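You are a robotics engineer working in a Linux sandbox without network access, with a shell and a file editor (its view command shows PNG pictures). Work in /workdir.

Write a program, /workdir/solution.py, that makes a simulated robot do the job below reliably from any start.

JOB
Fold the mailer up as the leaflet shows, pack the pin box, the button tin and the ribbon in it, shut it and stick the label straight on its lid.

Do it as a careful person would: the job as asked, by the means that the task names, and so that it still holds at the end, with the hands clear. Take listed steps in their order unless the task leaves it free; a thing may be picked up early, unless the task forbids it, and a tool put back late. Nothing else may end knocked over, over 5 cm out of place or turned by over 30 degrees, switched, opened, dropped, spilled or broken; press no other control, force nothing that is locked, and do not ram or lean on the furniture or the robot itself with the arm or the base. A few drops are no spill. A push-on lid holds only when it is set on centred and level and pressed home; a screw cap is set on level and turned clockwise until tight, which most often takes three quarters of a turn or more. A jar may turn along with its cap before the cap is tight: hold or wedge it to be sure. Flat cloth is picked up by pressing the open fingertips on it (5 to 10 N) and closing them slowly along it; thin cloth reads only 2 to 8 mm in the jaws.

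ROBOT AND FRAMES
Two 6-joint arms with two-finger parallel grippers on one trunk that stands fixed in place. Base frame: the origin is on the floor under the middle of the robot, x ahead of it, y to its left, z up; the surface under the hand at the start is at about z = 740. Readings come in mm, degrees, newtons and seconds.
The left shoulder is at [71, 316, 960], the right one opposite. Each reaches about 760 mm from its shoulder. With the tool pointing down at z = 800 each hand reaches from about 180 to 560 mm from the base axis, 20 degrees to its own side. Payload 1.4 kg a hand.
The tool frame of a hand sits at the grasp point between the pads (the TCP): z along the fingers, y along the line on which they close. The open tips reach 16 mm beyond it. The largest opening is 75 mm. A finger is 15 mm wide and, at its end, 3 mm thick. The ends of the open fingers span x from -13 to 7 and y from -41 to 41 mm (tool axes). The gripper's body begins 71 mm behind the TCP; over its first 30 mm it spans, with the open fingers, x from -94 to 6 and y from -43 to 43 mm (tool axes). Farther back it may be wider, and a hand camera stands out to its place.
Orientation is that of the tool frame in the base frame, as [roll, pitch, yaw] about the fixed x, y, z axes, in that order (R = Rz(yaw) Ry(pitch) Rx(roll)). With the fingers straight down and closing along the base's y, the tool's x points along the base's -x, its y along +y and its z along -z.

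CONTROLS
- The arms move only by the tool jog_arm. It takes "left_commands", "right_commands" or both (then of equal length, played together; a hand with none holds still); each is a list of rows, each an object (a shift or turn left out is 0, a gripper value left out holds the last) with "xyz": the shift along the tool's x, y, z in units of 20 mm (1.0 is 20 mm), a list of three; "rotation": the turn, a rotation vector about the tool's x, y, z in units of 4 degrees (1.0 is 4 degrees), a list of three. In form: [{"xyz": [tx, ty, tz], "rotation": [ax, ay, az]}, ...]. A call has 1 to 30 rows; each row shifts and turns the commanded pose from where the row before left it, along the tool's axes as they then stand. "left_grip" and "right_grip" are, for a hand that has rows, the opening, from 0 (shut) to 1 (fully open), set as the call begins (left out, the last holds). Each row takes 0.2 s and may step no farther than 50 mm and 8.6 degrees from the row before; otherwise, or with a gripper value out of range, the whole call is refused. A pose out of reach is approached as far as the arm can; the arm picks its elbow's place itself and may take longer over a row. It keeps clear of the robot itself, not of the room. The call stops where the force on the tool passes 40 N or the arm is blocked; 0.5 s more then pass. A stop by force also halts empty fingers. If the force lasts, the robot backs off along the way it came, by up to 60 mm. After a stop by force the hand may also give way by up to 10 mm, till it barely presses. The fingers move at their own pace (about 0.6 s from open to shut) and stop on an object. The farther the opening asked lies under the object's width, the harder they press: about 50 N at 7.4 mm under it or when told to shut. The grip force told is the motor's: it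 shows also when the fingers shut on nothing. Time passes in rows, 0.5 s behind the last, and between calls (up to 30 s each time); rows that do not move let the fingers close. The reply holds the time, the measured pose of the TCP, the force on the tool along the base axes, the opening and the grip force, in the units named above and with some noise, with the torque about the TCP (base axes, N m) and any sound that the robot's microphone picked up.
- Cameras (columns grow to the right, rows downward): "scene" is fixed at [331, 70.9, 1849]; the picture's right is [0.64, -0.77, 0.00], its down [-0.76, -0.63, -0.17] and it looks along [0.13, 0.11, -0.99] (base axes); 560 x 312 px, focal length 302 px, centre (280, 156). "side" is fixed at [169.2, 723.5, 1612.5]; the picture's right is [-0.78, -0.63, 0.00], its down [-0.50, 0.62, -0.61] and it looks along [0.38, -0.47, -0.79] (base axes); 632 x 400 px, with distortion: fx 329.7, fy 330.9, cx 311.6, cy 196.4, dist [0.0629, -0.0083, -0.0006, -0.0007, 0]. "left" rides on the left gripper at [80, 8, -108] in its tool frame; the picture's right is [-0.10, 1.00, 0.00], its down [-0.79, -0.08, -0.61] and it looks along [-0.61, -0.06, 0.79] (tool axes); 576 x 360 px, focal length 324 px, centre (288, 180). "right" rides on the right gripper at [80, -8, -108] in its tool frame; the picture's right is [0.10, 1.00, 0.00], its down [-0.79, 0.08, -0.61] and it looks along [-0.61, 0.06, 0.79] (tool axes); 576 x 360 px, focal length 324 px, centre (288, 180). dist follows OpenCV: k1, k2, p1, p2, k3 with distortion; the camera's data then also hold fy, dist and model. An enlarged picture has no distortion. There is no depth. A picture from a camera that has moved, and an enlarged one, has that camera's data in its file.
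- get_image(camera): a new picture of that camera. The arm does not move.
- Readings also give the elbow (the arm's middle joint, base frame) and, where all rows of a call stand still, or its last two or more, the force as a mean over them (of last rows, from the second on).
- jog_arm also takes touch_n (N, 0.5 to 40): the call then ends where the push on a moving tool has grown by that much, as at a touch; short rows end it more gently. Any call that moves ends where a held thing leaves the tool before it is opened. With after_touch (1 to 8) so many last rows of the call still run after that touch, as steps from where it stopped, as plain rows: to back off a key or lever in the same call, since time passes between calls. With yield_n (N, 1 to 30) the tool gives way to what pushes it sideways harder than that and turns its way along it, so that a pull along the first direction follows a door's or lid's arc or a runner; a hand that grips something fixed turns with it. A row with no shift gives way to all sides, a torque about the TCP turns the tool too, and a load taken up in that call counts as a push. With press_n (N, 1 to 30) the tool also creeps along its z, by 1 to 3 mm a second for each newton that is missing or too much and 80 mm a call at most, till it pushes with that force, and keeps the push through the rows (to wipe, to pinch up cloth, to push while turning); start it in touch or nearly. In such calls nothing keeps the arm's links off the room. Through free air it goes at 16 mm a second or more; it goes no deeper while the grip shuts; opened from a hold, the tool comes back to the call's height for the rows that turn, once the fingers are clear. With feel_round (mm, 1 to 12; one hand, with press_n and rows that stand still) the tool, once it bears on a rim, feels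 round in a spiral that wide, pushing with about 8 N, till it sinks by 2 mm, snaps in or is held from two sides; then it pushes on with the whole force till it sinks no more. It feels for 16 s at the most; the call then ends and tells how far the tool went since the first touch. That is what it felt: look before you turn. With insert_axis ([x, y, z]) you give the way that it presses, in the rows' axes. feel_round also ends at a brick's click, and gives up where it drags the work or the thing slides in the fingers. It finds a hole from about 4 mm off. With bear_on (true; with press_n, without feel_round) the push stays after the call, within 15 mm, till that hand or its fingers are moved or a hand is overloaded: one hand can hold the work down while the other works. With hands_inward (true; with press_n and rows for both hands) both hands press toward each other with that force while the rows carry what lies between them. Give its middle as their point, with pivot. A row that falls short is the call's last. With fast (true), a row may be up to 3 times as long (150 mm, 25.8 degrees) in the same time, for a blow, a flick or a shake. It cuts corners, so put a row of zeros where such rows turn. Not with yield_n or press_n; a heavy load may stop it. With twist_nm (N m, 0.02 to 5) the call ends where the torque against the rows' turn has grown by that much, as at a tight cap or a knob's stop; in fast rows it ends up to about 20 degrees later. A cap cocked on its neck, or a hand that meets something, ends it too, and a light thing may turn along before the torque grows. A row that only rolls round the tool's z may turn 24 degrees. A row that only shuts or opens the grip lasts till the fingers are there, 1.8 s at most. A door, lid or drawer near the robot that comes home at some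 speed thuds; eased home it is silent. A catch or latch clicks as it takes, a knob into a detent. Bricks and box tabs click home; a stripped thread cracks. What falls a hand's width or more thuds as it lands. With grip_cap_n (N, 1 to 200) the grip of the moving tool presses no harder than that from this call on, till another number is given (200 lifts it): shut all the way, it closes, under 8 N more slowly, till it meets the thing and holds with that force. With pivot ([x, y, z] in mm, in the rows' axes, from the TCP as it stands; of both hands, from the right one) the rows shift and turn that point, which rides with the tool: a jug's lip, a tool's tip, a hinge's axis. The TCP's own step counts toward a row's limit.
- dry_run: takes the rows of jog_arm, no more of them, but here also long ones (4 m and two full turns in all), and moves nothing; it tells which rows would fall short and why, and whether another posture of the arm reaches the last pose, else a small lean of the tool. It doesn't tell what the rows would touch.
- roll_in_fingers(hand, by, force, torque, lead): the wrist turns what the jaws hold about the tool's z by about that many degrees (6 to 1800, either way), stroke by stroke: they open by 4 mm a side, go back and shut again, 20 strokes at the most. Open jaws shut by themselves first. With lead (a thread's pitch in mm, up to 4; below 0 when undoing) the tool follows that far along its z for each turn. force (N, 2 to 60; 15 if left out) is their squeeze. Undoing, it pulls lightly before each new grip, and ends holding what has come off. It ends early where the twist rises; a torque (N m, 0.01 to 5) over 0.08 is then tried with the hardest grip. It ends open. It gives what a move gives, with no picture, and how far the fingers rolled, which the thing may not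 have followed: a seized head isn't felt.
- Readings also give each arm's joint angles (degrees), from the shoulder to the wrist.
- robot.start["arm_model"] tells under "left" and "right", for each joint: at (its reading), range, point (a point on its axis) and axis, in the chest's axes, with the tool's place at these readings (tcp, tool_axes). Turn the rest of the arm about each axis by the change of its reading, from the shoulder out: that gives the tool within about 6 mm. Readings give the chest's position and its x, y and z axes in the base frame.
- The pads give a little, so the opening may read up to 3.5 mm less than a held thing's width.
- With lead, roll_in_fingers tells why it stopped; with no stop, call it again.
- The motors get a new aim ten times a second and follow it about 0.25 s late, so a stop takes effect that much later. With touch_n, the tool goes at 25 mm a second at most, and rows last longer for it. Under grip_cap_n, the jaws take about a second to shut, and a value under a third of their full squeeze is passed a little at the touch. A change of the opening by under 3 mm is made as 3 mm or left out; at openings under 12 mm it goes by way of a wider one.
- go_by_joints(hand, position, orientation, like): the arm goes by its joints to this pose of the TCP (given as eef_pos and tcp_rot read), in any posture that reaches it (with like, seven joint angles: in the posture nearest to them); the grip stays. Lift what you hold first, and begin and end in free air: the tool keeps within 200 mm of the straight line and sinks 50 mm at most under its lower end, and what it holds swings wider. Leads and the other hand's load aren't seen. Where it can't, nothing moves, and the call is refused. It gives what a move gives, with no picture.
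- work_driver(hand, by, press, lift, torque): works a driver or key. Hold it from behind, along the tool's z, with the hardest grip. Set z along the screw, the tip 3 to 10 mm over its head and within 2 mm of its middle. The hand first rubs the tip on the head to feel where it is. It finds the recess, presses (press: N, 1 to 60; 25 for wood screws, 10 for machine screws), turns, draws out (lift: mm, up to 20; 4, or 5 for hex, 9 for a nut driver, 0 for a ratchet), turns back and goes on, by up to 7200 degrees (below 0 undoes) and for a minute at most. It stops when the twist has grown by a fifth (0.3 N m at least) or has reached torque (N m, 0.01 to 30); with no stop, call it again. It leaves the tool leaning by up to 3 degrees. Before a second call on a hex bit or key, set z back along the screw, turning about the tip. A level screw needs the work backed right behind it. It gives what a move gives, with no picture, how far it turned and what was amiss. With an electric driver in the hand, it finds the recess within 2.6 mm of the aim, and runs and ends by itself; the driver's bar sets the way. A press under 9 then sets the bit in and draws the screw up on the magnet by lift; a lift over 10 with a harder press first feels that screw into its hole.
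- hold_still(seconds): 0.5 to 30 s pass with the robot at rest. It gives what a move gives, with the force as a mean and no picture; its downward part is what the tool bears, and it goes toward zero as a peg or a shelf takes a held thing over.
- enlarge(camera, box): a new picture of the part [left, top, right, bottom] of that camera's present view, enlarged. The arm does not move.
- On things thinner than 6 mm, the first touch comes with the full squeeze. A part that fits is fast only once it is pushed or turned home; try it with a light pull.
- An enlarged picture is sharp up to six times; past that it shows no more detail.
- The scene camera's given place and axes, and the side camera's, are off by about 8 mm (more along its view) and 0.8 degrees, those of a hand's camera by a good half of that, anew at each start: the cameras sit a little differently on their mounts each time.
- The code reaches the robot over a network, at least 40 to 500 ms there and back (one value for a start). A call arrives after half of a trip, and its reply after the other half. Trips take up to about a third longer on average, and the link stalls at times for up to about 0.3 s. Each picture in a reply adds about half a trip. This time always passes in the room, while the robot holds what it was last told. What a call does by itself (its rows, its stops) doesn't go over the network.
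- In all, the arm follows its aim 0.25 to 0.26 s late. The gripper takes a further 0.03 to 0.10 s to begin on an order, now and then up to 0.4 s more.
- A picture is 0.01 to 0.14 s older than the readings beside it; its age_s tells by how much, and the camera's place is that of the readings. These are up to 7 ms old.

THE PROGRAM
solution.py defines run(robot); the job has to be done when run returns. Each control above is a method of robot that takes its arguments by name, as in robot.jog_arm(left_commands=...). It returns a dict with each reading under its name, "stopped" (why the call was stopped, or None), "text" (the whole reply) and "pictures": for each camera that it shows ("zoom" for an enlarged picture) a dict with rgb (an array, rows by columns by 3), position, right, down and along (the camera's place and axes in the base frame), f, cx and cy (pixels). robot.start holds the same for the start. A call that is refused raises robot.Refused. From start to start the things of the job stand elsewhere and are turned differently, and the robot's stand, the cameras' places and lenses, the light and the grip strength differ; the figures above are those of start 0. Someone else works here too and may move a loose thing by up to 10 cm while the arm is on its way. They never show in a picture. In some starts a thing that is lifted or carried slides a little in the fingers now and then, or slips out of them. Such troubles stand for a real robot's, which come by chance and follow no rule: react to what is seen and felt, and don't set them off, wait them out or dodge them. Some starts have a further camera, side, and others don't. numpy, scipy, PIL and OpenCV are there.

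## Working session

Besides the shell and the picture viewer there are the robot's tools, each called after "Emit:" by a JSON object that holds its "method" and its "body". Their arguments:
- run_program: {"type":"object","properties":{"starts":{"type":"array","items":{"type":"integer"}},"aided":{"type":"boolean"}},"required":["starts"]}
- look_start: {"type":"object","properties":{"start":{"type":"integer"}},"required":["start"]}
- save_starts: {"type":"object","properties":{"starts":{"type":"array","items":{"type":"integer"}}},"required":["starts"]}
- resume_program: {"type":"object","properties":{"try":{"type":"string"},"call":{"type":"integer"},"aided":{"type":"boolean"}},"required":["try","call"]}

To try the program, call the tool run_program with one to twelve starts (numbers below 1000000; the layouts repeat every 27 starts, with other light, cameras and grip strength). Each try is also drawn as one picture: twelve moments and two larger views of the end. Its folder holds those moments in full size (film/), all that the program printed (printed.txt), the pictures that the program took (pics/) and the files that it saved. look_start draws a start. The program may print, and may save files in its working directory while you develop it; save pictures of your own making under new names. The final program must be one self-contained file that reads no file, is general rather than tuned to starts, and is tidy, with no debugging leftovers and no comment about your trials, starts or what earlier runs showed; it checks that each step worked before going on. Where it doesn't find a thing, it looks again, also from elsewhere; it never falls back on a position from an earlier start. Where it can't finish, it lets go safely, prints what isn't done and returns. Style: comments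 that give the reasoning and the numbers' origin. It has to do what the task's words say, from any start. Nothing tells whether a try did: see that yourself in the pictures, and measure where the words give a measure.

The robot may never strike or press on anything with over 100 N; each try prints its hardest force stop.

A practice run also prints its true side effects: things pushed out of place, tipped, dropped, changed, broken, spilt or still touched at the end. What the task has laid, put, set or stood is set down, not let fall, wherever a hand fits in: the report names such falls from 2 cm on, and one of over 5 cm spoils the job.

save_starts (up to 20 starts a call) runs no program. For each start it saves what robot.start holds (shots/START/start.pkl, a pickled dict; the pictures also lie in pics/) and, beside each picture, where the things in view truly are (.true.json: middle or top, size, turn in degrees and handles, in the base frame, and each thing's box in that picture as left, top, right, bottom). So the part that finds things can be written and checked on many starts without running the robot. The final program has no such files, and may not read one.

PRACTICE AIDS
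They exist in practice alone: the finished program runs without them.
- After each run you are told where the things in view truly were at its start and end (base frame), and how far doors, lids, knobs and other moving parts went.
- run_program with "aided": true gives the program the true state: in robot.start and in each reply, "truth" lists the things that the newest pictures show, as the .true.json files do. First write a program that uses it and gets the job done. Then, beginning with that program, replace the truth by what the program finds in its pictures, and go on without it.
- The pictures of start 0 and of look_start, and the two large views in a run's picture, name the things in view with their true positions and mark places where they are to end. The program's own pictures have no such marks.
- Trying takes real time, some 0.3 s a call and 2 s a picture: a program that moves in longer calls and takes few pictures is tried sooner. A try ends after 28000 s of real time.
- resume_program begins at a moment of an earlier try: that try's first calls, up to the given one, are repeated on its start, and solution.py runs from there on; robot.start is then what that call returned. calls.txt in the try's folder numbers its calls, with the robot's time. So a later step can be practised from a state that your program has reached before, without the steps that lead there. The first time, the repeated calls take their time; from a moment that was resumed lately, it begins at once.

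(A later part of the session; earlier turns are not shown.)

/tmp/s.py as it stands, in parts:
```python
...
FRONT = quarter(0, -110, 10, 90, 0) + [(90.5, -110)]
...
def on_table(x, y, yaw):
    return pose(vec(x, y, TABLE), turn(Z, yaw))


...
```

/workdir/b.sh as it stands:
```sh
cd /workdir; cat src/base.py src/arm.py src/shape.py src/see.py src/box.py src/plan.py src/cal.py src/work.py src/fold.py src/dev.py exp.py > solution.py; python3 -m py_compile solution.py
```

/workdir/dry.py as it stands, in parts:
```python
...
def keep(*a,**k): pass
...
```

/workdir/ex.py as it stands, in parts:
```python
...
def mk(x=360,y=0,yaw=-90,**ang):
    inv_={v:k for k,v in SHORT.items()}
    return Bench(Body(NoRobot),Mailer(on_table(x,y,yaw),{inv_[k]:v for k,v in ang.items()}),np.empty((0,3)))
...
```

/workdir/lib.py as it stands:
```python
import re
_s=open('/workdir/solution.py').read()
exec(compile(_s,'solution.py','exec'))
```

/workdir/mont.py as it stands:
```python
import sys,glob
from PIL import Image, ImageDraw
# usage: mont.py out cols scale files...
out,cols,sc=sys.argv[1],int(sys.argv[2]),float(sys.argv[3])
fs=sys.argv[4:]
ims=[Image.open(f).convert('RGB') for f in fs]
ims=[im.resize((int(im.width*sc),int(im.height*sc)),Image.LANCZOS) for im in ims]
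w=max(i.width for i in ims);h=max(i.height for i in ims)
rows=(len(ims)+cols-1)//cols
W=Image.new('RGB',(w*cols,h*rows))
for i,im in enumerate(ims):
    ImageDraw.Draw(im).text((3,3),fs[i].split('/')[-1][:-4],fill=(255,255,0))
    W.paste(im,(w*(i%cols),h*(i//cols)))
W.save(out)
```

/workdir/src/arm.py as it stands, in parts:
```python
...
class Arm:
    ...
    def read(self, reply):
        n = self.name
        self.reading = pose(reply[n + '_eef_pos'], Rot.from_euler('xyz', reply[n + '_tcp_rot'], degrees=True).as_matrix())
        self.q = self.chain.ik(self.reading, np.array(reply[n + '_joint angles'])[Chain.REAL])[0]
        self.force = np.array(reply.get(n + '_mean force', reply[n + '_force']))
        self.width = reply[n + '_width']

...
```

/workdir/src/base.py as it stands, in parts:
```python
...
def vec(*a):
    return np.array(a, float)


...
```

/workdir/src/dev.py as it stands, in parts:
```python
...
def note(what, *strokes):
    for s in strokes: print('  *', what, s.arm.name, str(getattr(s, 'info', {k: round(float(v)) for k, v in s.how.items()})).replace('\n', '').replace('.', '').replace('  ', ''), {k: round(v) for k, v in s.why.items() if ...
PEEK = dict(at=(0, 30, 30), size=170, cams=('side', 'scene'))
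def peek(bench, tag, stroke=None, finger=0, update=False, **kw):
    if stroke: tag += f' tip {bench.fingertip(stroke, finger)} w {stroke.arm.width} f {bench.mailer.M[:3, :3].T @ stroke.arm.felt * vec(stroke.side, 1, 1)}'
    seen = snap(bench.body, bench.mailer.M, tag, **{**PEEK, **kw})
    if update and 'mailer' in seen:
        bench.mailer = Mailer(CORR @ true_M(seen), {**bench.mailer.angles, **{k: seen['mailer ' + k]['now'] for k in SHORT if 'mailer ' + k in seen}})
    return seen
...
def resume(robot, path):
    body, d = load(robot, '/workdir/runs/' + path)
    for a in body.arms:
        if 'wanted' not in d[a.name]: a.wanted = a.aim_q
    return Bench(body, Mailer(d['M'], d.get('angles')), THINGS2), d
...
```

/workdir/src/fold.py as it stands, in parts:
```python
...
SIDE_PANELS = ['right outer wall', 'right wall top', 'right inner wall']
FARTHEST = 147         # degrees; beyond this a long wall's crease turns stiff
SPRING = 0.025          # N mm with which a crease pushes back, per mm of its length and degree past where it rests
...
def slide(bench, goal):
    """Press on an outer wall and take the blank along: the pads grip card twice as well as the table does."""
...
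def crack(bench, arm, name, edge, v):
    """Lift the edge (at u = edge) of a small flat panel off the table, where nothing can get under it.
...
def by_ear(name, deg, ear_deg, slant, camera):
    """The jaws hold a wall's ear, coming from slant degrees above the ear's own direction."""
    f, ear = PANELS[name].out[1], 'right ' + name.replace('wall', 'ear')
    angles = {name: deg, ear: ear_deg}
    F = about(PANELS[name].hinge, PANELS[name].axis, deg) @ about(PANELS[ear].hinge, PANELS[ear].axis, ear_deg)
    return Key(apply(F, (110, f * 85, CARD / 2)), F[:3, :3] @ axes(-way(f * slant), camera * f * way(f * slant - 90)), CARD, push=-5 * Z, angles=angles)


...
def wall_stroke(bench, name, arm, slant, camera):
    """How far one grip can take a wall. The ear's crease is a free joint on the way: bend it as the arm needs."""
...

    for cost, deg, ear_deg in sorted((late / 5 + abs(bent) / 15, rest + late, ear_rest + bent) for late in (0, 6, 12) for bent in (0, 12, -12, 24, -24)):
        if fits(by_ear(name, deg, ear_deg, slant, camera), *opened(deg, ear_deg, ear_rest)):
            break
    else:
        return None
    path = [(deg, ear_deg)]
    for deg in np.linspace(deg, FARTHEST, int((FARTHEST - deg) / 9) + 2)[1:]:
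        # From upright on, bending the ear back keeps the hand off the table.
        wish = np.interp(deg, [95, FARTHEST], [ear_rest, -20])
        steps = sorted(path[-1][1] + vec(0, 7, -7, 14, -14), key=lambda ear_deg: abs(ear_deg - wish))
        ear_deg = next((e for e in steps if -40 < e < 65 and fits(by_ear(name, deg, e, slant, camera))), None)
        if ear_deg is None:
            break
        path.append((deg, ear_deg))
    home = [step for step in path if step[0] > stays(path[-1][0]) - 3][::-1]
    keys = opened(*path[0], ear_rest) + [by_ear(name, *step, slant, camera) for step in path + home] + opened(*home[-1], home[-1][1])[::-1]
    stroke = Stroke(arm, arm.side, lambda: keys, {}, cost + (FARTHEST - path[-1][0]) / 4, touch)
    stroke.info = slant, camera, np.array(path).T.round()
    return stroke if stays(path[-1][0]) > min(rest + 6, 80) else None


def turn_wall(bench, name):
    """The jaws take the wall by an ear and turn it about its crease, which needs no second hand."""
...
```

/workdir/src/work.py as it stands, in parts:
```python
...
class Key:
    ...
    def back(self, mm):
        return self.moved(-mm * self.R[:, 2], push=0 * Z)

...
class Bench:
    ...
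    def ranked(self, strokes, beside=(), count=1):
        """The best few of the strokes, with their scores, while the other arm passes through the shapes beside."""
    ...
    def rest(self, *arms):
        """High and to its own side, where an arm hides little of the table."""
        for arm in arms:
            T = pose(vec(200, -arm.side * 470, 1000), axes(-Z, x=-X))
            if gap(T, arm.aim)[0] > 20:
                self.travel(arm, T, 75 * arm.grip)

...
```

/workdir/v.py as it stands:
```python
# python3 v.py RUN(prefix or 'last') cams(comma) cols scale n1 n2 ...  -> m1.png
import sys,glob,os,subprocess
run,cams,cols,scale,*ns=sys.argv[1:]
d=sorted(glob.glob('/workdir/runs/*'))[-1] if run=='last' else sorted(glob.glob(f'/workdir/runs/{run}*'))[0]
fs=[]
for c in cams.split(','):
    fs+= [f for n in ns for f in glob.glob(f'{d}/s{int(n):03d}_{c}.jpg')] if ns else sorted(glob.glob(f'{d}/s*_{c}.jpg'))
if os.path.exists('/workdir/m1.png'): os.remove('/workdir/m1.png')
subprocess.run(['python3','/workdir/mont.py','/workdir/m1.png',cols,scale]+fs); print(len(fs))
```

Emit:
{"method": "resume_program", "body": {"try": "048_start2", "call": 296, "aided": true}}

```text
start 2: the program ran to its end; ended at 597 s after 42 calls; force stops 0; side effects: mailer is still touched; mailer right inner is still touched; picture: runs/052_start2/film.png
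truly, at the start (base frame, mm): mailer middle [342.0, -5.0, 741.0], turned -86.0 degrees; pin box middle [394.0, 351.0, 756.0], turned 142.0 degrees; mailer inside top [346.0, -5.0, 743.0], turned -86.0 degrees; button tin middle [448.0, 407.0, 756.0], turned 124.0 degrees; ribbon middle [339.0, 294.0, 756.0], turned 156.0 degrees; label middle [576.0, -270.0, 815.0], turned -113.0 degrees; mailer front wall middle [263.0, -11.0, 741.0], turned to 0.0 degrees (shut 90.0, open 0.0); mailer right front ear middle [273.0, -122.0, 741.0], turned to -0.0 degrees (shut 90.0, open 0.0); mailer right outer wall middle [351.0, -129.0, 741.0], turned to -0.0 degrees (shut 90.0, open 0.0); mailer left front ear middle [256.0, 100.0, 741.0], turned to -0.0 degrees (shut 90.0, open 0.0); mailer back wall middle [422.0, 1.0, 741.0], turned to -0.0 degrees (shut 90.0, open 0.0); mailer right wall top middle [354.0, -162.0, 741.0], turned to -0.0 degrees (shut 90.0, open 0.0); mailer left outer wall middle [333.0, 119.0, 741.0], turned to -0.0 degrees (shut 90.0, open 0.0); mailer right back ear middle [428.0, -110.0, 741.0], turned to 0.0 degrees (shut 90.0, open 0.0); mailer right inner wall middle [356.0, -195.0, 741.0], turned to -0.0 degrees (shut 90.0, open 0.0); mailer left wall top middle [330.0, 153.0, 741.0], turned to -0.0 degrees (shut 90.0, open 0.0)
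truly, at the end (base frame, mm): mailer middle [398.0, 7.0, 741.0], turned -92.0 degrees; pin box middle [393.0, 354.0, 756.0], turned 141.0 degrees; mailer inside top [402.0, 7.0, 743.0], turned -92.0 degrees; button tin middle [448.0, 409.0, 756.0], turned 123.0 degrees; ribbon middle [345.0, 332.0, 756.0], turned 161.0 degrees; label middle [576.0, -270.0, 815.0], turned -113.0 degrees; mailer right outer wall middle [395.0, -87.0, 772.0], turned to 88.2 degrees (shut 90.0, open 0.0); mailer right inner wall middle [396.0, -69.0, 780.0], turned to 98.5 degrees (shut 90.0, open 0.0); mailer right back ear middle [434.0, -85.0, 776.0], turned to 88.7 degrees (shut 90.0, open 0.0); mailer right wall top middle [395.0, -85.0, 804.0], turned to 57.2 degrees (shut 90.0, open 0.0); mailer right front ear middle [356.0, -82.0, 776.0], turned to 88.7 degrees (shut 90.0, open 0.0); mailer left outer wall middle [403.0, 131.0, 742.0], turned to 0.5 degrees (shut 90.0, open 0.0); mailer left front ear middle [344.0, 120.0, 769.0], turned to 1.3 degrees (shut 90.0, open 0.0); mailer left back ear middle [464.0, 116.0, 768.0], turned to -6.4 degrees (shut 90.0, open 0.0); mailer left wall top middle [404.0, 165.0, 742.0], turned to -0.0 degrees (shut 90.0, open 0.0); mailer front wall middle [339.0, 9.0, 770.0], turned to 69.3 degrees (shut 90.0, open 0.0)
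truly, parts that move: mailer front wall turns from 90 (shut) to 0 (open) degrees: 0 at the start, 0 to 70.1 on the way, 69.3 at the end; mailer right front ear turns from 90 (shut) to 0 (open) degrees: -0 at the start, -0 to 106.8 on the way, 88.7 at the end; mailer right outer wall turns from 90 (shut) to 0 (open) degrees: -0 at the start, -0 to 95.9 on the way, 88.2 at the end; mailer left front ear turns from 90 (shut) to 0 (open) degrees: -0 at the start, -0 to 1.4 on the way, 1.3 at the end; mailer back wall turns from 90 (shut) to 0 (open) degrees: -0 at the start, -0 to 69.8 on the way, 69.8 at the end; mailer right wall top turns from 90 (shut) to 0 (open) degrees: -0 at the start, -0.2 to 68.7 on the way, 57.2 at the end; mailer left outer wall turns from 90 (shut) to 0 (open) degrees: -0 at the start, -0 to 0.5 on the way, 0.5 at the end; mailer right back ear turns from 90 (shut) to 0 (open) degrees: 0 at the start, 0 to 106.7 on the way, 88.7 at the end
  * roll right {} {'reach': 8}
[300] [91.2 15.  74.3] 57 tip [91.7 16.5 71.9] w 57.1 f [ 0.8 -1.   0.1]: rfe=90 lfe=1 rbe=90 lbe=-6 RO=90 LO=0 RT=4 RI=29 | M -0.2 0.2 0.1 
[303] [77.7 15.  61.5] 49 tip [75.9 17.8 63.8] w 49.2 f [ 1.1 -1.2 -0.8]: rfe=106 lfe=1 rbe=106 lbe=-6 RO=96 LO=0 RT=15 RI=65 | M -0.2 0.1 0.1 
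[306] [78.5 15.  49.9] 41 tip [75.4 14.2 47.2] w 41.2 f [ 1.1 -1.2  0.3]: F=70 rfe=90 lfe=1 rbe=90 lbe=-6 RO=90 LO=0 RT=13 RI=110 | M -0.1 0.1 0.1 
[309] [81.9 15.  35.9] 31 tip [80.  13.9 32.4] w 30.4 f [ 0.1 -1.3 -0.2]: F=70 rfe=90 lfe=1 rbe=90 lbe=-6 RO=90 LO=0 RT=11 RI=135 | M -0.1 0.1 0.1 
[312] [85.8 15.  25.1] 20 tip [86.6 16.  27.6] w 20.1 f [-2.4  1.6 -7.1]: F=70 rfe=90 lfe=1 rbe=90 lbe=-6 RO=90 LO=0 RT=37 RI=126 | M -0.1 0.1 0.1 
   (314) stopped in row 5 (right hand): the held thing left the tool; the commanded pose is now the measured one
[318] 44 13 6 tip [88.7 18.2 13.5] w 12.2 f [-1.4  2.8 -9. ]: F=70 rfe=91 lfe=1 rbe=90 lbe=-6 RO=90 LO=0 RT=68 RI=109 | M 0.3 0.3 -0.0 
[321] 44 13 14 tip [88.1 18.7 13.8] w 12.2 f [ -1.6   3.4 -17.8]: F=70 rfe=91 lfe=1 rbe=91 lbe=-6 RO=91 LO=0 RT=68 RI=109 | M 0.3 0.3 -0.0 
[324] 50 13 6 tip [88.9 24.9 22.2] w 12.2 f [-1.7  2.7 -9.6]: F=70 rfe=90 lfe=1 rbe=90 lbe=-6 RO=90 LO=0 RT=69 RI=108 | M 0.3 0.3 -0.0 
[327] 50 13 16 tip [90.1 24.2 18.8] w 12.2 f [ -1.7   2.  -18.9]: F=70 rfe=91 lfe=1 rbe=91 lbe=-6 RO=91 LO=0 RT=69 RI=108 | M 0.3 0.3 -0.0 
[330] 50 13 25 tip [91.4 23.9 18.3] w 12.2 f [ -1.5   1.7 -27.9]: F=69 rfe=91 lfe=1 rbe=91 lbe=-6 RO=91 LO=0 RT=69 RI=108 | M 0.4 0.3 -0.0 
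[333] 50 9 25 tip [91.7 24.  18.2] w 10.9 f [ -1.5   1.4 -27.4]: F=69 rfe=92 lfe=1 rbe=92 lbe=-6 RO=91 LO=0 RT=69 RI=109 | M 0.4 0.3 -0.0 
[337] open tip [86.4 21.3 23.4] w 39.9 f [-0.2  2.  -3.1]: F=69 rfe=89 lfe=1 rbe=89 lbe=-6 RO=88 LO=0 RT=57 RI=98 | M 0.3 0.3 -0.0
```

```bash
cd /workdir && python3 v.py 052 side,scene 3 0.9 309 321 330
```

```text
6
```

View /workdir/m1.png

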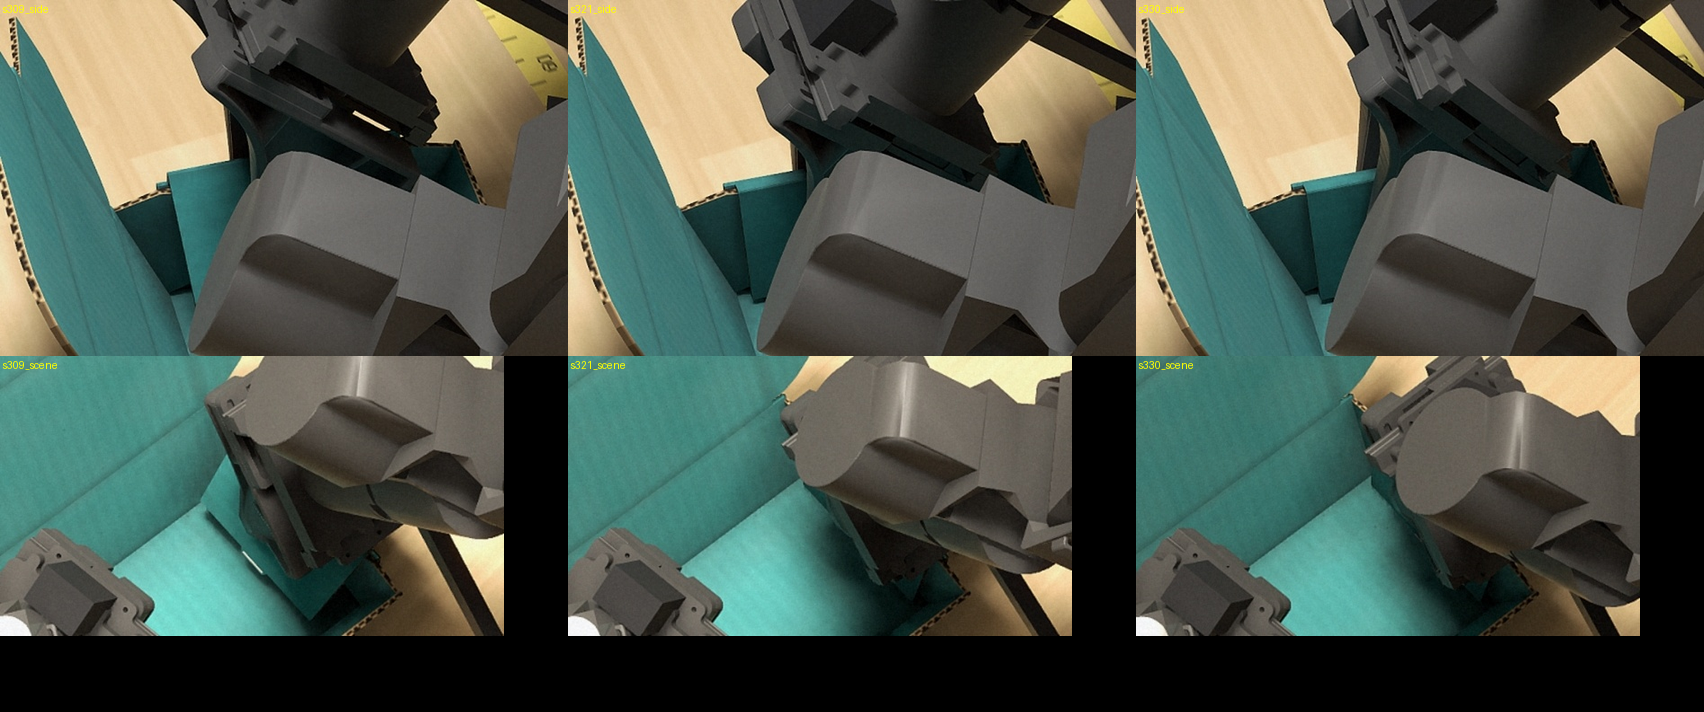

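```bash
cd /workdir
grep -h -E "held|shut|arc|fold the" runs/04[4-7]*/printed.txt | cut -c1-210 | head -40; grep -h -E "B=1[0-9][0-9]" runs/04[45]*/printed.txt | cut -c1-210
```

```text
   (149) stopped in row 8 (right hand): the held thing left the tool; the commanded pose is now the measured one
[209] shut tip [49.4  6.  47.7] w 5.6 f [ 3.5  0.4 -8.1]: B=20 lfe=1 rbe=143 RO=135 RT=-34 RI=129 | M -0.0 0.4 0.2 
   (149) stopped in row 8 (right hand): the held thing left the tool; the commanded pose is now the measured one
  * fold the back wall left {'slant': 54, 'since': 55.0, 'early': 0, 'late': -29} {'card': 11, 'table': 10}
[171] shut tip [111.   69.2  30.9] w 2.3 f [-0.4 -0.1 -1.3]: F=0 B=54 lfe=1 lbe=-1 LO=1 | M 1.9 1.1 1.6 
[183] held tip [98.4 18.9 39.3] w 2.3 f [ -3.2   5.1 -11.1]: F=7 B=145 lfe=1 lbe=-23 LO=2 | M 7.2 -10.0 -4.9 tilt 7 
  * fold the back wall right (16, 1, array([[12, 20, 29, 37, 46, 54, 63, 71], [38, 31, 24, 17, 17, 24, 24, 38]])) {'card': 8, 'things': 5, 'table': 4}
[100] shut tip [102.4  78.8  24.5] w 2.0 f [ 0.8 -0.1 -1.8]: B=5 rbe=38 | M -5.1 -14.0 6.1 
[104] held tip [103.5  41.3  43.1] w 2.0 f [ -4.5   4.3 -10.1]: B=63 rbe=45 | M -1.9 -22.0 9.9 
  * fold the back wall right (24, 1, array([[31, 40, 49, 58, 67, 76, 85], [33, 26, 26, 26, 26, 26, 33]])) {'card': 1, 'table': 4}
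[118] shut tip [106.5  76.4  29.8] w 2.0 f [ 0.  -0.5 -1.3]: B=31 rbe=33 | M -1.3 -1.6 0.0 
[122] held tip [105.6  42.6  42.6] w 2.0 f [-1.2  1.4 -6.8]: B=84 rfe=1 rbe=32 RO=1 | M -1.9 -0.1 -0.9 tilt 1 
  * fold the back wall right (48, -1, array([[ 55,64,72,80,89,97, 105, 114, 122, 130, 139, 147], [ 12,12,12,12,12,12,12, 5,-2,-9, -16, -23]])) {'table': 9}
[135] shut tip [109.5  66.1  33. ] w 2.0 f [ 0.2 -0.1 -0.6]: F=1 B=55 LID=1 rfe=1 rbe=14 RO=1 | M -0.0 -1.0 1.8 tilt 1 
[139] held tip [106.4  21.   29.1] w 2.0 f [-0.4  1.  -5.9]: F=2 B=144 LID=1 rfe=1 rbe=-20 RO=1 RT=1 | M -4.8 -5.4 0.6 tilt 1 
  * fold the front wall right (16, -1, array([[12, 20, 29, 37, 46, 54, 63], [43, 29, 29, 36, 36, 43, 50]])) {'card': 6, 'table': 4, 'aim': 5}
[185] shut tip [105.  -82.5  22.2] w 2.0 f [-0.3 -0.2 -1.6]: F=6 B=78 rfe=43 lfe=1 rbe=3 RT=1 | M 3.3 6.7 -6.2 
[189] held tip [103.9 -47.   37.7] w 2.3 f [-0.4 -1.4 -4.6]: F=52 B=78 rfe=51 rbe=2 | M -0.4 13.0 -3.5 
  * fold the front wall left (40, -1, array([[ 34,43,51,60,69,77,86,95, 104, 112, 121, 130, 138], [ 24,17,10,10,10, 3, 3, 3,-4,-4, -11, -11, -11]])) {'card': 5, 'table': 3, 'aim': 6}
[205] shut tip [108.3 -71.9  29.4] w 2.0 f [ 0.2 -0.6 -1.2]: F=32 B=76 rfe=28 lfe=24 lbe=-6 | M 3.2 3.1 0.1 
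[209] held tip [106.6 -18.6  28.7] w 2.0 f [ 1.5 -0.6 -4.2]: F=136 B=76 lfe=-10 lbe=-6 LO=1 | M 4.6 11.0 1.6 tilt 1 
[177] 135 tip [108.   26.2  33. ] w 2.3 f [-1.3  1.2 -7. ]: F=0 B=134 lfe=1 lbe=-17 LO=1 | M 0.6 -1.9 -0.2 tilt 1 
[180] 156 tip [98.5 18.9 41.9] w 3.0 f [ -5.8   7.2 -13.7]: F=8 B=142 lfe=1 lbe=-21 LO=2 | M 7.4 -10.0 -4.7 tilt 8 
[183] held tip [98.4 18.9 39.3] w 2.3 f [ -3.2   5.1 -11.1]: F=7 B=145 lfe=1 lbe=-23 LO=2 | M 7.2 -10.0 -4.9 tilt 7 
```

```bash
cd /workdir && python3 - <<'E'
s=open('src/fold.py').read()
s=s.replace("FARTHEST = 147         # degrees; beyond this a long wall's crease turns stiff","FARTHEST = 160          # degrees that a long wall is bent so that it stays upright")
s=s.replace("""        # From upright on, bending the ear back keeps the hand off the table.
        wish = np.interp(deg, [95, FARTHEST], [ear_rest, -20])
""","""        # Past upright the ear's lower edge meets the flat side wall unless the ear is bent back.
        most = np.interp(deg, [85, 100, 126, FARTHEST], [65, 14, -2, -48])
        wish = min(most - 4, np.interp(deg, [90, FARTHEST], [ear_rest, -52]))
""")
s=s.replace("vec(0, 7, -7, 14, -14)","vec(0, 7, -7, 14, -14, -20)").replace("-40 < e < 65 and","-70 < e < most and").replace("min(rest + 6, 80)","min(rest + 6, 88)")
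open('src/fold.py','w').write(s)
E
cat > exp.py <<'E'
def run(robot): pass
E
sh b.sh; cat > t.py <<'E'
from ex import *
import time
for name,ang,xs in (('back wall',dict(B=52,rbe=20),(330,360,400,440)),('back wall',dict(B=84,rbe=2,lbe=-6),(335,400)),('front wall',dict(B=92,F=35,rfe=25,rbe=-20,lbe=-20),(360,400,440)),('front wall',dict(B=92,F=60,rfe=25,rbe=-20,lbe=-20),(360,400,440))):
  for x in xs:
    b=mk(x,0,-90,**ang); t=time.time()
    st=[wall_stroke(b,name,arm,slant,c) for arm in b.body.arms for slant in range(0,66,8) for c in (1,-1)]
    print(name,ang,x,round(time.time()-t,1))
    for sc,s in b.ranked(sorted(filter(None,st),key=lambda s:s.cost),count=2): note(round(sc,1),s)
E
python3 t.py
```

```text
back wall {'B': 52, 'rbe': 20} 330 1.9
  * 3.5 left (48, -1, array([[ 52,60,69,77,85,94, 102, 110, 118, 127, 135, 143, 152, 160], [ 12,-2,-2,-2,-2,-2,-9, -16, -23, -30, -30, -37, -44, -64]])) {'table': 9, 'aim': 3, 'reach': 7}
  * 3.8 left (56, -1, array([[ 52,60,69,77,85,94, 102, 110, 118, 127, 135, 143, 152], [0, 0, 0, 0, 0, 0,-7, -14, -21, -28, -35, -42, -49]])) {'table': 8, 'aim': 6, 'card': 9}
back wall {'B': 52, 'rbe': 20} 360 2.0
  * 1.3 right (56, -1, array([[ 52,60,69,77,85,94, 102, 110, 118, 127, 135, 143, 152, 160], [8, 8, 8, 8, 8, 8, 8, 1,-6, -20, -27, -34, -41, -55]])) {'aim': 15, 'card': 9, 'reach': 11}
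  * 1.5 left (56, -1, array([[ 52,60,69,77,85,94, 102, 110, 118, 127, 135, 143, 152, 160], [ 12,-2,-2,-2,-2,-2,-9, -16, -23, -30, -30, -37, -44, -51]])) {'aim': 10, 'card': 8, 'reach': 8}
back wall {'B': 52, 'rbe': 20} 400 2.1
  * 1.2 left (48, -1, array([[ 52,60,69,77,85,94, 102, 110, 118, 127, 135, 143, 152, 160], [ 12,-2,-2,-2,-2,-2,-9, -16, -23, -30, -30, -37, -44, -51]])) {'table': 11, 'aim': 10, 'card': 15, 'reach': 9}
  * 1.9 right (48, -1, array([[ 52,60,69,77,85,94, 102, 110, 118, 127, 135, 143, 152, 160], [8, 8, 8, 8, 8, 8, 8, 1,-6, -20, -27, -34, -41, -55]])) {'table': 7}
back wall {'B': 52, 'rbe': 20} 440 2.3
  * 2.0 right (48, -1, array([[ 58,66,75,84,92, 100, 109, 118, 126, 134, 143, 152, 160], [8, 8, 8, 8, 8, 8, 1,-6, -20, -27, -34, -41, -55]])) {'table': 11, 'card': 15, 'reach': 14}
  * 2.4 left (48, -1, array([[ 58,66,75,84,92, 100, 109, 118, 126, 134, 143, 152, 160], [ 12,-2,-2,-2,-2,-9, -16, -23, -30, -30, -37, -44, -51]])) {'aim': 11, 'card': 14, 'reach': 9}
back wall {'B': 84, 'rbe': 2, 'lbe': -6} 335 1.6
  * 1.5 left (48, -1, array([[ 84,92, 101, 109, 118, 126, 135, 143, 152, 160], [ -6,-6, -13, -20, -27, -27, -34, -41, -48, -55]])) {'aim': 6}
  * 1.6 right (48, -1, array([[ 84,92, 101, 109, 118, 126, 135, 143, 152, 160], [2, 2,-5, -12, -19, -26, -33, -40, -47, -54]])) {'aim': 6}
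back wall {'B': 84, 'rbe': 2, 'lbe': -6} 400 1.6
  * 0.0 left (48, -1, array([[ 84,92, 101, 109, 118, 126, 135, 143, 152, 160], [ -6,-6, -13, -20, -27, -27, -34, -41, -48, -55]])) {}
  * 0.0 right (48, -1, array([[ 84,92, 101, 109, 118, 126, 135, 143, 152, 160], [2, 2,-5, -12, -19, -26, -33, -40, -47, -54]])) {}
front wall {'B': 92, 'F': 35, 'rfe': 25, 'rbe': -20, 'lbe': -20} 360 2.2
  * 13.8 right (48, -1, array([[ 47,56,64,73,82,90,99, 108, 117, 125], [ 37,23,23,23,23,23,16, 2,-5,-5]])) {'table': 14, 'aim': 5, 'card': 14}
  * 13.9 right (40, -1, array([[ 47,56,64,73,82,90,99, 108, 117, 125], [ 25,25,25,25,25,25, 5,-9,-9,-9]])) {'table': 3, 'aim': 7, 'reach': 9}
front wall {'B': 92, 'F': 35, 'rfe': 25, 'rbe': -20, 'lbe': -20} 400 2.5
  * 9.7 right (48, -1, array([[ 41,50,58,66,75,84,92, 100, 109, 118, 126], [ 25,25,25,25,25,25,25,11, 4,-3, -10]])) {'table': 13, 'aim': 12, 'reach': 11}
  * 11.7 right (40, -1, array([[ 35,44,53,62,71,80,89,98, 106, 115, 124], [ 25,25,25,25,25,25,25,11,-3, -10, -10]])) {'table': 3, 'aim': 10, 'reach': 9}
front wall {'B': 92, 'F': 35, 'rfe': 25, 'rbe': -20, 'lbe': -20} 440 2.2
  * 8.9 right (48, -1, array([[ 35,44,53,62,71,80,89,98, 106, 115, 124], [ 25,25,25,25,25,25,25,18, 4,-3, -10]])) {'aim': 14, 'reach': 12}
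  * 8.9 right (56, -1, array([[ 35,44,53,62,71,80,89,98, 106, 115, 124], [ 25,25,25,25,25,25,25,18, 4,-3, -10]])) {'aim': 13, 'card': 11, 'reach': 12}
front wall {'B': 92, 'F': 60, 'rfe': 25, 'rbe': -20, 'lbe': -20} 360 1.9
  * 8.7 right (48, -1, array([[ 60,68,77,85,93, 102, 110, 118, 127], [ 25,25,25,25,18,11, 4,-3, -10]])) {'table': 12, 'aim': 11, 'card': 14, 'reach': 9}
  * 8.9 left (56, -1, array([[ 60,68,77,85,93, 102, 110, 118, 127], [0, 0, 0, 0, 0,-7,-7,-7,-7]])) {'table': 13, 'aim': 12, 'card': 9, 'reach': 9}
front wall {'B': 92, 'F': 60, 'rfe': 25, 'rbe': -20, 'lbe': -20} 400 1.9
  * 8.3 right (48, -1, array([[ 60,68,77,85,93, 102, 110, 118, 127], [ 25,25,25,25,18,11, 4,-3, -10]])) {'table': 13, 'aim': 13, 'card': 15, 'reach': 11}
  * 8.6 left (56, -1, array([[ 60,68,77,85,93, 102, 110, 118, 127], [0, 0, 0, 0, 0,-7,-7,-7,-7]])) {'table': 13, 'card': 9, 'reach': 13}
front wall {'B': 92, 'F': 60, 'rfe': 25, 'rbe': -20, 'lbe': -20} 440 1.9
  * 8.3 right (48, -1, array([[ 60,68,77,85,93, 102, 110, 118, 127], [ 25,25,25,25,18,11, 4,-3, -10]])) {'table': 14, 'aim': 14, 'reach': 13}
  * 8.3 left (56, -1, array([[ 60,68,77,85,93, 102, 110, 118, 127], [0, 0, 0, 0, 0,-7,-7,-7,-7]])) {'table': 14, 'card': 10}
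```

```bash
cd /workdir && python3 - <<'E'
s=open('src/fold.py').read()
s=s.replace("""    angles = {name: deg, ear: ear_deg}
""","""    angles = {name: deg, ear: ear_deg, **({'lid': 2 * (146 - deg)} if f > 0 and deg > 146 else {})}   # it lies on the front wall
""")
open('src/fold.py','w').write(s)
E
sh b.sh; cat > t.py <<'E'
from ex import *
import time
for name,ang,xs in (('back wall',dict(B=52,rbe=20,F=92,rfe=-20,lfe=-20),(340,375,410)),('back wall',dict(B=0,rbe=17,lbe=17,F=92,rfe=-20,lfe=-20),(340,375,410)),('front wall',dict(F=0,rfe=17,lfe=17),(340,375,410)),('front wall',dict(F=35,rfe=25),(340,375,410)),('front wall',dict(F=55,rfe=25),(340,375,410))):
  for x in xs:
    b=mk(x,0,-90,**ang); t=time.time()
    st=[wall_stroke(b,name,arm,slant,c) for arm in b.body.arms for slant in range(0,66,8) for c in (1,-1)]
    print(name,ang,x,round(time.time()-t,1))
    for sc,s in b.ranked(sorted(filter(None,st),key=lambda s:s.cost),count=1): note(round(sc,1),s)
E
python3 t.py
```

```text
back wall {'B': 52, 'rbe': 20, 'F': 92, 'rfe': -20, 'lfe': -20} 340 2.2
  * 2.0 left (48, -1, array([[ 52,60,69,77,85,94, 102, 110, 118, 127, 135, 143, 152, 160], [ 12,-2,-2,-2,-2,-2,-9, -16, -23, -30, -30, -37, -44, -51]])) {'table': 9, 'reach': 7, 'aim': 8}
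back wall {'B': 52, 'rbe': 20, 'F': 92, 'rfe': -20, 'lfe': -20} 375 2.4
  * 1.3 right (56, -1, array([[ 52,60,69,77,85,94, 102, 110, 118, 127, 135, 143, 152, 160], [8, 8, 8, 8, 8, 8, 8, 1,-6, -20, -27, -34, -41, -55]])) {'reach': 12, 'card': 9}
back wall {'B': 52, 'rbe': 20, 'F': 92, 'rfe': -20, 'lfe': -20} 410 2.5
  * 1.8 left (48, -1, array([[ 52,60,69,77,85,94, 102, 110, 118, 127, 135, 143, 152, 160], [ 12,-2,-2,-2,-2,-2,-9, -16, -23, -30, -30, -37, -44, -51]])) {'table': 11, 'reach': 8, 'aim': 11, 'card': 15}
back wall {'B': 0, 'rbe': 17, 'lbe': 17, 'F': 92, 'rfe': -20, 'lfe': -20} 340 3.1
  * 25.6 left (16, 1, array([[ 0,9, 18, 27, 36, 44, 53, 62, 71], [29, 22, 15, 15, 15, 15, 22, 29, 36]])) {'table': 4, 'card': 7}
back wall {'B': 0, 'rbe': 17, 'lbe': 17, 'F': 92, 'rfe': -20, 'lfe': -20} 375 3.2
  * 25.9 left (16, 1, array([[ 0,9, 18, 27, 36, 44, 53, 62, 71], [41, 21, 14, 14, 14, 21, 21, 28, 35]])) {'table': 5, 'reach': 13, 'card': 7}
back wall {'B': 0, 'rbe': 17, 'lbe': 17, 'F': 92, 'rfe': -20, 'lfe': -20} 410 3.0
  * 26.3 right (16, 1, array([[ 6, 15, 23, 32, 40, 49, 57, 66, 74], [41, 21, 14, 14, 14, 21, 21, 28, 42]])) {'table': 5, 'reach': 8, 'card': 7}
front wall {'F': 0, 'rfe': 17, 'lfe': 17} 340 2.7
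front wall {'F': 0, 'rfe': 17, 'lfe': 17} 375 2.7
  * 33.4 right (0, -1, array([[ 0,9, 18, 27, 36, 44], [29, 29, 36, 43, 50, 57]])) {'table': 1, 'aim': 10}
front wall {'F': 0, 'rfe': 17, 'lfe': 17} 410 2.9
  * 27.5 right (24, -1, array([[12, 21, 29, 38, 47, 56, 64, 73], [29, 22, 22, 29, 29, 29, 36, 50]])) {'table': 4, 'reach': 12, 'aim': 7}
front wall {'F': 35, 'rfe': 25} 340 2.2
  * 14.8 right (48, -1, array([[ 47,56,64,73,82,90,99, 108, 117, 125], [ 49,29,22,22,22,22,15, 8,-6,-6]])) {'table': 11, 'aim': 5}
front wall {'F': 35, 'rfe': 25} 375 2.3
  * 11.9 right (48, -1, array([[ 47,56,64,73,82,90,99, 108, 117, 125], [ 25,25,25,25,25,25,11, 4,-3, -10]])) {'table': 14, 'reach': 9, 'aim': 8}
front wall {'F': 35, 'rfe': 25} 410 2.3
  * 0.0 right (40, 1, array([[ 35,44,53,62,71,80,89,98, 106, 115, 124, 133, 142, 151, 160], [ 25,25,25,25,25,25,25,18, 4,-3, -10, -24, -31, -45, -52]])) {'reach': 15, 'aim': 12}
front wall {'F': 55, 'rfe': 25} 340 2.0
  * 2.9 right (48, 1, array([[ 67,75,84,92, 101, 109, 118, 126, 135, 143, 152, 160], [ 25,25,25,25,11, 4,-3, -17, -24, -31, -45, -52]])) {'aim': 9}
front wall {'F': 55, 'rfe': 25} 375 1.8
  * 0.0 right (40, 1, array([[ 55,64,72,81,90,99, 108, 116, 125, 134, 142, 151, 160], [ 25,25,25,25,25,11, 4,-3, -10, -24, -31, -45, -52]])) {}
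front wall {'F': 55, 'rfe': 25} 410 1.8
  * 0.0 left (32, 1, array([[ 55,64,72,81,90,99, 108, 116, 125, 134, 142, 151, 160], [0, 0, 0, 0, 0,-7, -14, -21, -28, -35, -42, -42, -49]])) {}
```

```bash
cd /workdir
cat > exp.py <<'E'
def run(robot):
    bench, d = resume(robot, '008_start2/cal.pkl'); L, R = arms = bench.body.arms
    PEEK.update(cams=('side', 'scene'))
    slide(bench, on_table(360, 0, -90)); peek(bench, 'slid', update=True)
    crack(bench, R, 'right back ear', 134.6, 75); peek(bench, 'c', update=True)
    crack(bench, R, 'right inner wall', 220.2, -28); peek(bench, 'c', update=True)
    crack(bench, L, 'right inner wall', 220.2, -28); peek(bench, 'c', update=True)
    slide(bench, on_table(405, 0, -90)); peek(bench, 'slid', update=True)
    crack(bench, R, 'right front ear', 134.6, -75); peek(bench, 'c', update=True)
    keep(bench, 'a')
    for wall in ('front wall', 'back wall'):
        for i in range(4):
            if bench.mailer.angles[wall] > 87: break
            turn_wall(bench, wall); bench.rest(*arms); peek(bench, wall, update=True)
        keep(bench, wall[0] + 'w')
E
sh b.sh && python3 dry.py
```

```text
  * slide the blank left {'toward': 180, 'tilt': 0, 'u': -124} {}
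  * lift the right back ear right {'camera': -90, 'deg': 24, 'tilt': 0} {'reach': 8}
  * lift the right inner wall right {'camera': -90, 'deg': 48, 'tilt': 0} {'table': 13, 'reach': 8}
  * lift the right inner wall left {'camera': -90, 'deg': 48, 'tilt': 0} {'table': 13, 'reach': 9, 'things': -7}
  * slide the blank left {'toward': 180, 'tilt': 0, 'u': -124} {}
  * lift the right front ear right {'camera': -90, 'deg': 32, 'tilt': 0} {'table': 14}
  * fold the front wall right (16, -1, array([[ 6, 15, 23, 32, 40, 49, 57], [41, 34, 34, 41, 48, 48, 55]])) {'card': 4, 'aim': 7}
  * fold the front wall right (48, 1, array([[ 36,45,54,62,71,80,89,98, 107, 116, 125, 133, 142, 151, 160], [ 41,41,41,41,41,41,34,20, 6,-1,-8, -15, -29, -43, -57]])) {'reach': 4, 'aim': 3}Traceback (most recent call last):
  File "/workdir/dry.py", line 34, in <module>
    if 1: run(f)
          ~~~^^^
  File "solution.py", line 1380, in run
  File "solution.py", line 1203, in turn_wall
  File "solution.py", line 942, in choose
Trouble: no hand has room to fold the back wall
```

```bash
cd /workdir && sed -i "s/on_table(360, 0, -90)/on_table(335, -30, -90)/; s/on_table(405, 0, -90)/on_table(400, -10, -90)/; s/    crack(bench, R, 'right back ear', 134.6, 75);/    for a in arms: crack(bench, a, 'right back ear', 134.6, 75);/" exp.py && sh b.sh && python3 dry.py
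```

```text
  * slide the blank left {'toward': 180, 'tilt': 0, 'u': -124} {}
  * lift the right back ear left {'camera': -90, 'deg': 24, 'tilt': 0} {'reach': 9}
  * lift the right back ear right {'camera': -90, 'deg': 32, 'tilt': 0} {'reach': 10, 'table': 15}
  * lift the right inner wall right {'camera': -90, 'deg': 48, 'tilt': 0} {'table': 12}
  * lift the right inner wall left {'camera': -90, 'deg': 40, 'tilt': 0} {'table': 13, 'aim': 14}
  * slide the blank right {'toward': 20, 'tilt': 15, 'u': -124} {'card': 7}
  * lift the right front ear right {'camera': -90, 'deg': 40, 'tilt': 0} {'reach': 5, 'table': 14}
  * fold the front wall right (8, -1, array([[ 0,9, 18, 27, 36, 44, 53], [41, 34, 41, 41, 48, 55, 62]])) {'card': 2, 'reach': 4, 'table': 10, 'aim': 11}
  * fold the front wall right (40, 1, array([[ 39,48,57,65,74,82,91, 100, 108, 117, 126, 134, 143, 151, 160], [ 29,36,36,36,29,29,29, 9, 2, 2,-5, -19, -26, -40, -54]])) {'reach': 5, 'aim': 8}
  * fold the back wall left (0, 1, array([[ 0,9, 18, 27, 36, 44, 53, 62], [29, 22, 22, 29, 36, 43, 50, 64]])) {'card': 4, 'things': 8, 'table': 3}
  * fold the back wall left (48, -1, array([[ 45,54,63,71,80,89,98, 107, 116, 125, 133, 142, 151, 160], [ 12,12,12, 5, 5, 5, 5,-2,-9,-9, -16, -30, -44, -51]])) {'card': 3, 'things': -1, 'reach': 4, 'table': 10, 'aim': 6}
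dry ok 11.8 s
```

Emit:
{"method": "resume_program", "body": {"try": "008_start2", "call": 61, "aided": true}}

```text
start 2: the program crashed; ended at 316 s after 110 calls; force stops 0; side effects: none; picture: runs/053_start2/film.png
truly, at the start (base frame, mm): mailer middle [342.0, -5.0, 741.0], turned -86.0 degrees; pin box middle [394.0, 351.0, 756.0], turned 142.0 degrees; mailer inside top [346.0, -5.0, 743.0], turned -86.0 degrees; button tin middle [448.0, 407.0, 756.0], turned 124.0 degrees; ribbon middle [339.0, 294.0, 756.0], turned 156.0 degrees; label middle [576.0, -270.0, 815.0], turned -113.0 degrees; mailer front wall middle [263.0, -11.0, 741.0], turned to 0.0 degrees (shut 90.0, open 0.0); mailer right front ear middle [273.0, -122.0, 741.0], turned to -0.0 degrees (shut 90.0, open 0.0); mailer right outer wall middle [351.0, -129.0, 741.0], turned to -0.0 degrees (shut 90.0, open 0.0); mailer left front ear middle [256.0, 100.0, 741.0], turned to -0.0 degrees (shut 90.0, open 0.0); mailer back wall middle [422.0, 1.0, 741.0], turned to -0.0 degrees (shut 90.0, open 0.0); mailer right wall top middle [354.0, -162.0, 741.0], turned to -0.0 degrees (shut 90.0, open 0.0); mailer left outer wall middle [333.0, 119.0, 741.0], turned to -0.0 degrees (shut 90.0, open 0.0); mailer right back ear middle [428.0, -110.0, 741.0], turned to 0.0 degrees (shut 90.0, open 0.0); mailer right inner wall middle [356.0, -195.0, 741.0], turned to -0.0 degrees (shut 90.0, open 0.0); mailer left wall top middle [330.0, 153.0, 741.0], turned to -0.0 degrees (shut 90.0, open 0.0)
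truly, at the end (base frame, mm): mailer middle [370.0, -1.0, 742.0], turned -94.0 degrees; pin box middle [394.0, 351.0, 756.0], turned 142.0 degrees; mailer inside top [374.0, -2.0, 743.0], turned -94.0 degrees; button tin middle [448.0, 407.0, 756.0], turned 124.0 degrees; ribbon middle [339.0, 294.0, 756.0], turned 156.0 degrees; label middle [576.0, -270.0, 815.0], turned -113.0 degrees; mailer right front ear middle [284.0, -106.0, 745.0], turned to 10.2 degrees (shut 90.0, open 0.0); mailer right outer wall middle [361.0, -125.0, 742.0], turned to 0.2 degrees (shut 90.0, open 0.0); mailer right wall top middle [358.0, -159.0, 742.0], turned to -0.3 degrees (shut 90.0, open 0.0); mailer front wall middle [291.0, 5.0, 742.0], turned to 0.0 degrees (shut 90.0, open 0.0); mailer right inner wall middle [356.0, -190.0, 752.0], turned to 20.3 degrees (shut 90.0, open 0.0); mailer right back ear middle [439.0, -117.0, 747.0], turned to 14.2 degrees (shut 90.0, open 0.0); mailer back wall middle [449.0, -7.0, 742.0], turned to -0.0 degrees (shut 90.0, open 0.0); mailer left front ear middle [300.0, 116.0, 742.0], turned to 0.1 degrees (shut 90.0, open 0.0); mailer right lid wing middle [519.0, -117.0, 742.0], turned to 0.1 degrees (shut 90.0, open 0.0); mailer left outer wall middle [379.0, 122.0, 742.0], turned to -0.0 degrees (shut 90.0, open 0.0)
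truly, parts that move: mailer front wall turns from 90 (shut) to 0 (open) degrees: 0 at the start, 0 to 0 on the way, 0 at the end; mailer right front ear turns from 90 (shut) to 0 (open) degrees: -0 at the start, -0 to 31.3 on the way, 10.2 at the end; mailer right outer wall turns from 90 (shut) to 0 (open) degrees: -0 at the start, -0.1 to 0.2 on the way, 0.2 at the end; mailer left front ear turns from 90 (shut) to 0 (open) degrees: -0 at the start, -0 to 0.1 on the way, 0.1 at the end; mailer back wall turns from 90 (shut) to 0 (open) degrees: -0 at the start, -0 to 0.1 on the way, -0 at the end; mailer right wall top turns from 90 (shut) to 0 (open) degrees: -0 at the start, -0.3 to 0.7 on the way, -0.3 at the end; mailer left outer wall turns from 90 (shut) to 0 (open) degrees: -0 at the start, -0.1 to -0 on the way, -0 at the end; mailer right back ear turns from 90 (shut) to 0 (open) degrees: 0 at the start, 0 to 33.3 on the way, 14.2 at the end
  * slide the blank left {'toward': 180, 'tilt': 0, 'u': -124} {}
[71] slid:  | M -12.9 5.8 2.7 
  * lift the right back ear left {'camera': -90, 'deg': 24, 'tilt': 0} {'reach': 13}
[85] tipped tip [85.3 76.   5.8] w 44.9 f [ -0.1  -0.2 -23.4]: lbe=24 | M 1.5 -0.2 -0.1 
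[88] c: lbe=7 | M 3.1 -0.2 -0.4 
  * lift the right back ear right {'camera': -90, 'deg': 32, 'tilt': 0} {'reach': 3}
[103] tipped tip [84.2 77.6  4.7] w 44.2 f [ -0.3  -0.3 -20.4]: rbe=14 | M -4.5 -0.3 0.5 
[106] c: rbe=14 | M -4.8 -0.7 0.5 
  * lift the right inner wall right {'camera': -90, 'deg': 48, 'tilt': 0} {'table': 13}
   (118) stopped in row 8 (right hand): the held thing left the tool; the commanded pose is now the measured one
[122] tipped tip [159.2 -27.5   4.9] w 52.5 f [ -0.8   0.3 -18.5]: rbe=14 RI=20 | M -2.6 0.3 -0.0 
[125] c: rbe=14 RI=20 | M -2.6 0.1 0.0 
  * lift the right inner wall left {'camera': -90, 'deg': 48, 'tilt': 0} {'aim': 9, 'table': 13, 'things': 11, 'reach': 6}
[139] tipped tip [156.5 -32.1   6.3] w 59.1 f [ -0.    0.5 -20.2]: lbe=7 LT=1 LI=50 | M -0.7 -0.0 -0.2 
[142] c: lbe=7 LT=0 LI=22 | M -0.7 -0.0 -0.2 
  * slide the blank right {'toward': 0, 'tilt': 15, 'u': -124} {'card': 3}
[152] slid: rbe=14 lbe=7 LT=0 LI=22 | M -2.0 -29.5 -3.1 
  * lift the right front ear right {'camera': -90, 'deg': 32, 'tilt': -6} {'table': 14}
[166] tipped tip [ 89.  -74.6   5.8] w 40.9 f [ -0.5  -0.2 -20.4]: rfe=6 rbe=14 RI=20 | M -2.3 1.0 -0.7 
[169] c: rfe=10 rbe=14 RI=20 | M -3.9 0.9 -1.1 
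SAVED a call 171
Traceback (most recent call last):
  File "solution.py", line 1380, in run
    turn_wall(bench, wall); bench.rest(*arms); peek(bench, wall, update=True)
    ~~~~~~~~~^^^^^^^^^^^^^
  File "solution.py", line 1203, in turn_wall
    stroke = bench.choose(sorted(filter(None, strokes), key=lambda stroke: stroke.cost), 'fold the ' + name)
  File "solution.py", line 942, in choose
    raise Trouble(f'no hand has room to {what}')
<run_path>.Trouble: no hand has room to fold the front wall
```

```bash
cd /workdir; head -n -22 runs/053*/printed.txt | cut -c1-200
```

```text
  * slide the blank left {'toward': 180, 'tilt': 0, 'u': -124} {}
[71] slid:  | M -12.9 5.8 2.7 
  * lift the right back ear left {'camera': -90, 'deg': 24, 'tilt': 0} {'reach': 13}
[85] tipped tip [85.3 76.   5.8] w 44.9 f [ -0.1  -0.2 -23.4]: lbe=24 | M 1.5 -0.2 -0.1 
[88] c: lbe=7 | M 3.1 -0.2 -0.4 
  * lift the right back ear right {'camera': -90, 'deg': 32, 'tilt': 0} {'reach': 3}
[103] tipped tip [84.2 77.6  4.7] w 44.2 f [ -0.3  -0.3 -20.4]: rbe=14 | M -4.5 -0.3 0.5 
[106] c: rbe=14 | M -4.8 -0.7 0.5 
  * lift the right inner wall right {'camera': -90, 'deg': 48, 'tilt': 0} {'table': 13}
   (118) stopped in row 8 (right hand): the held thing left the tool; the commanded pose is now the measured one
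[122] tipped tip [159.2 -27.5   4.9] w 52.5 f [ -0.8   0.3 -18.5]: rbe=14 RI=20 | M -2.6 0.3 -0.0 
[125] c: rbe=14 RI=20 | M -2.6 0.1 0.0 
```

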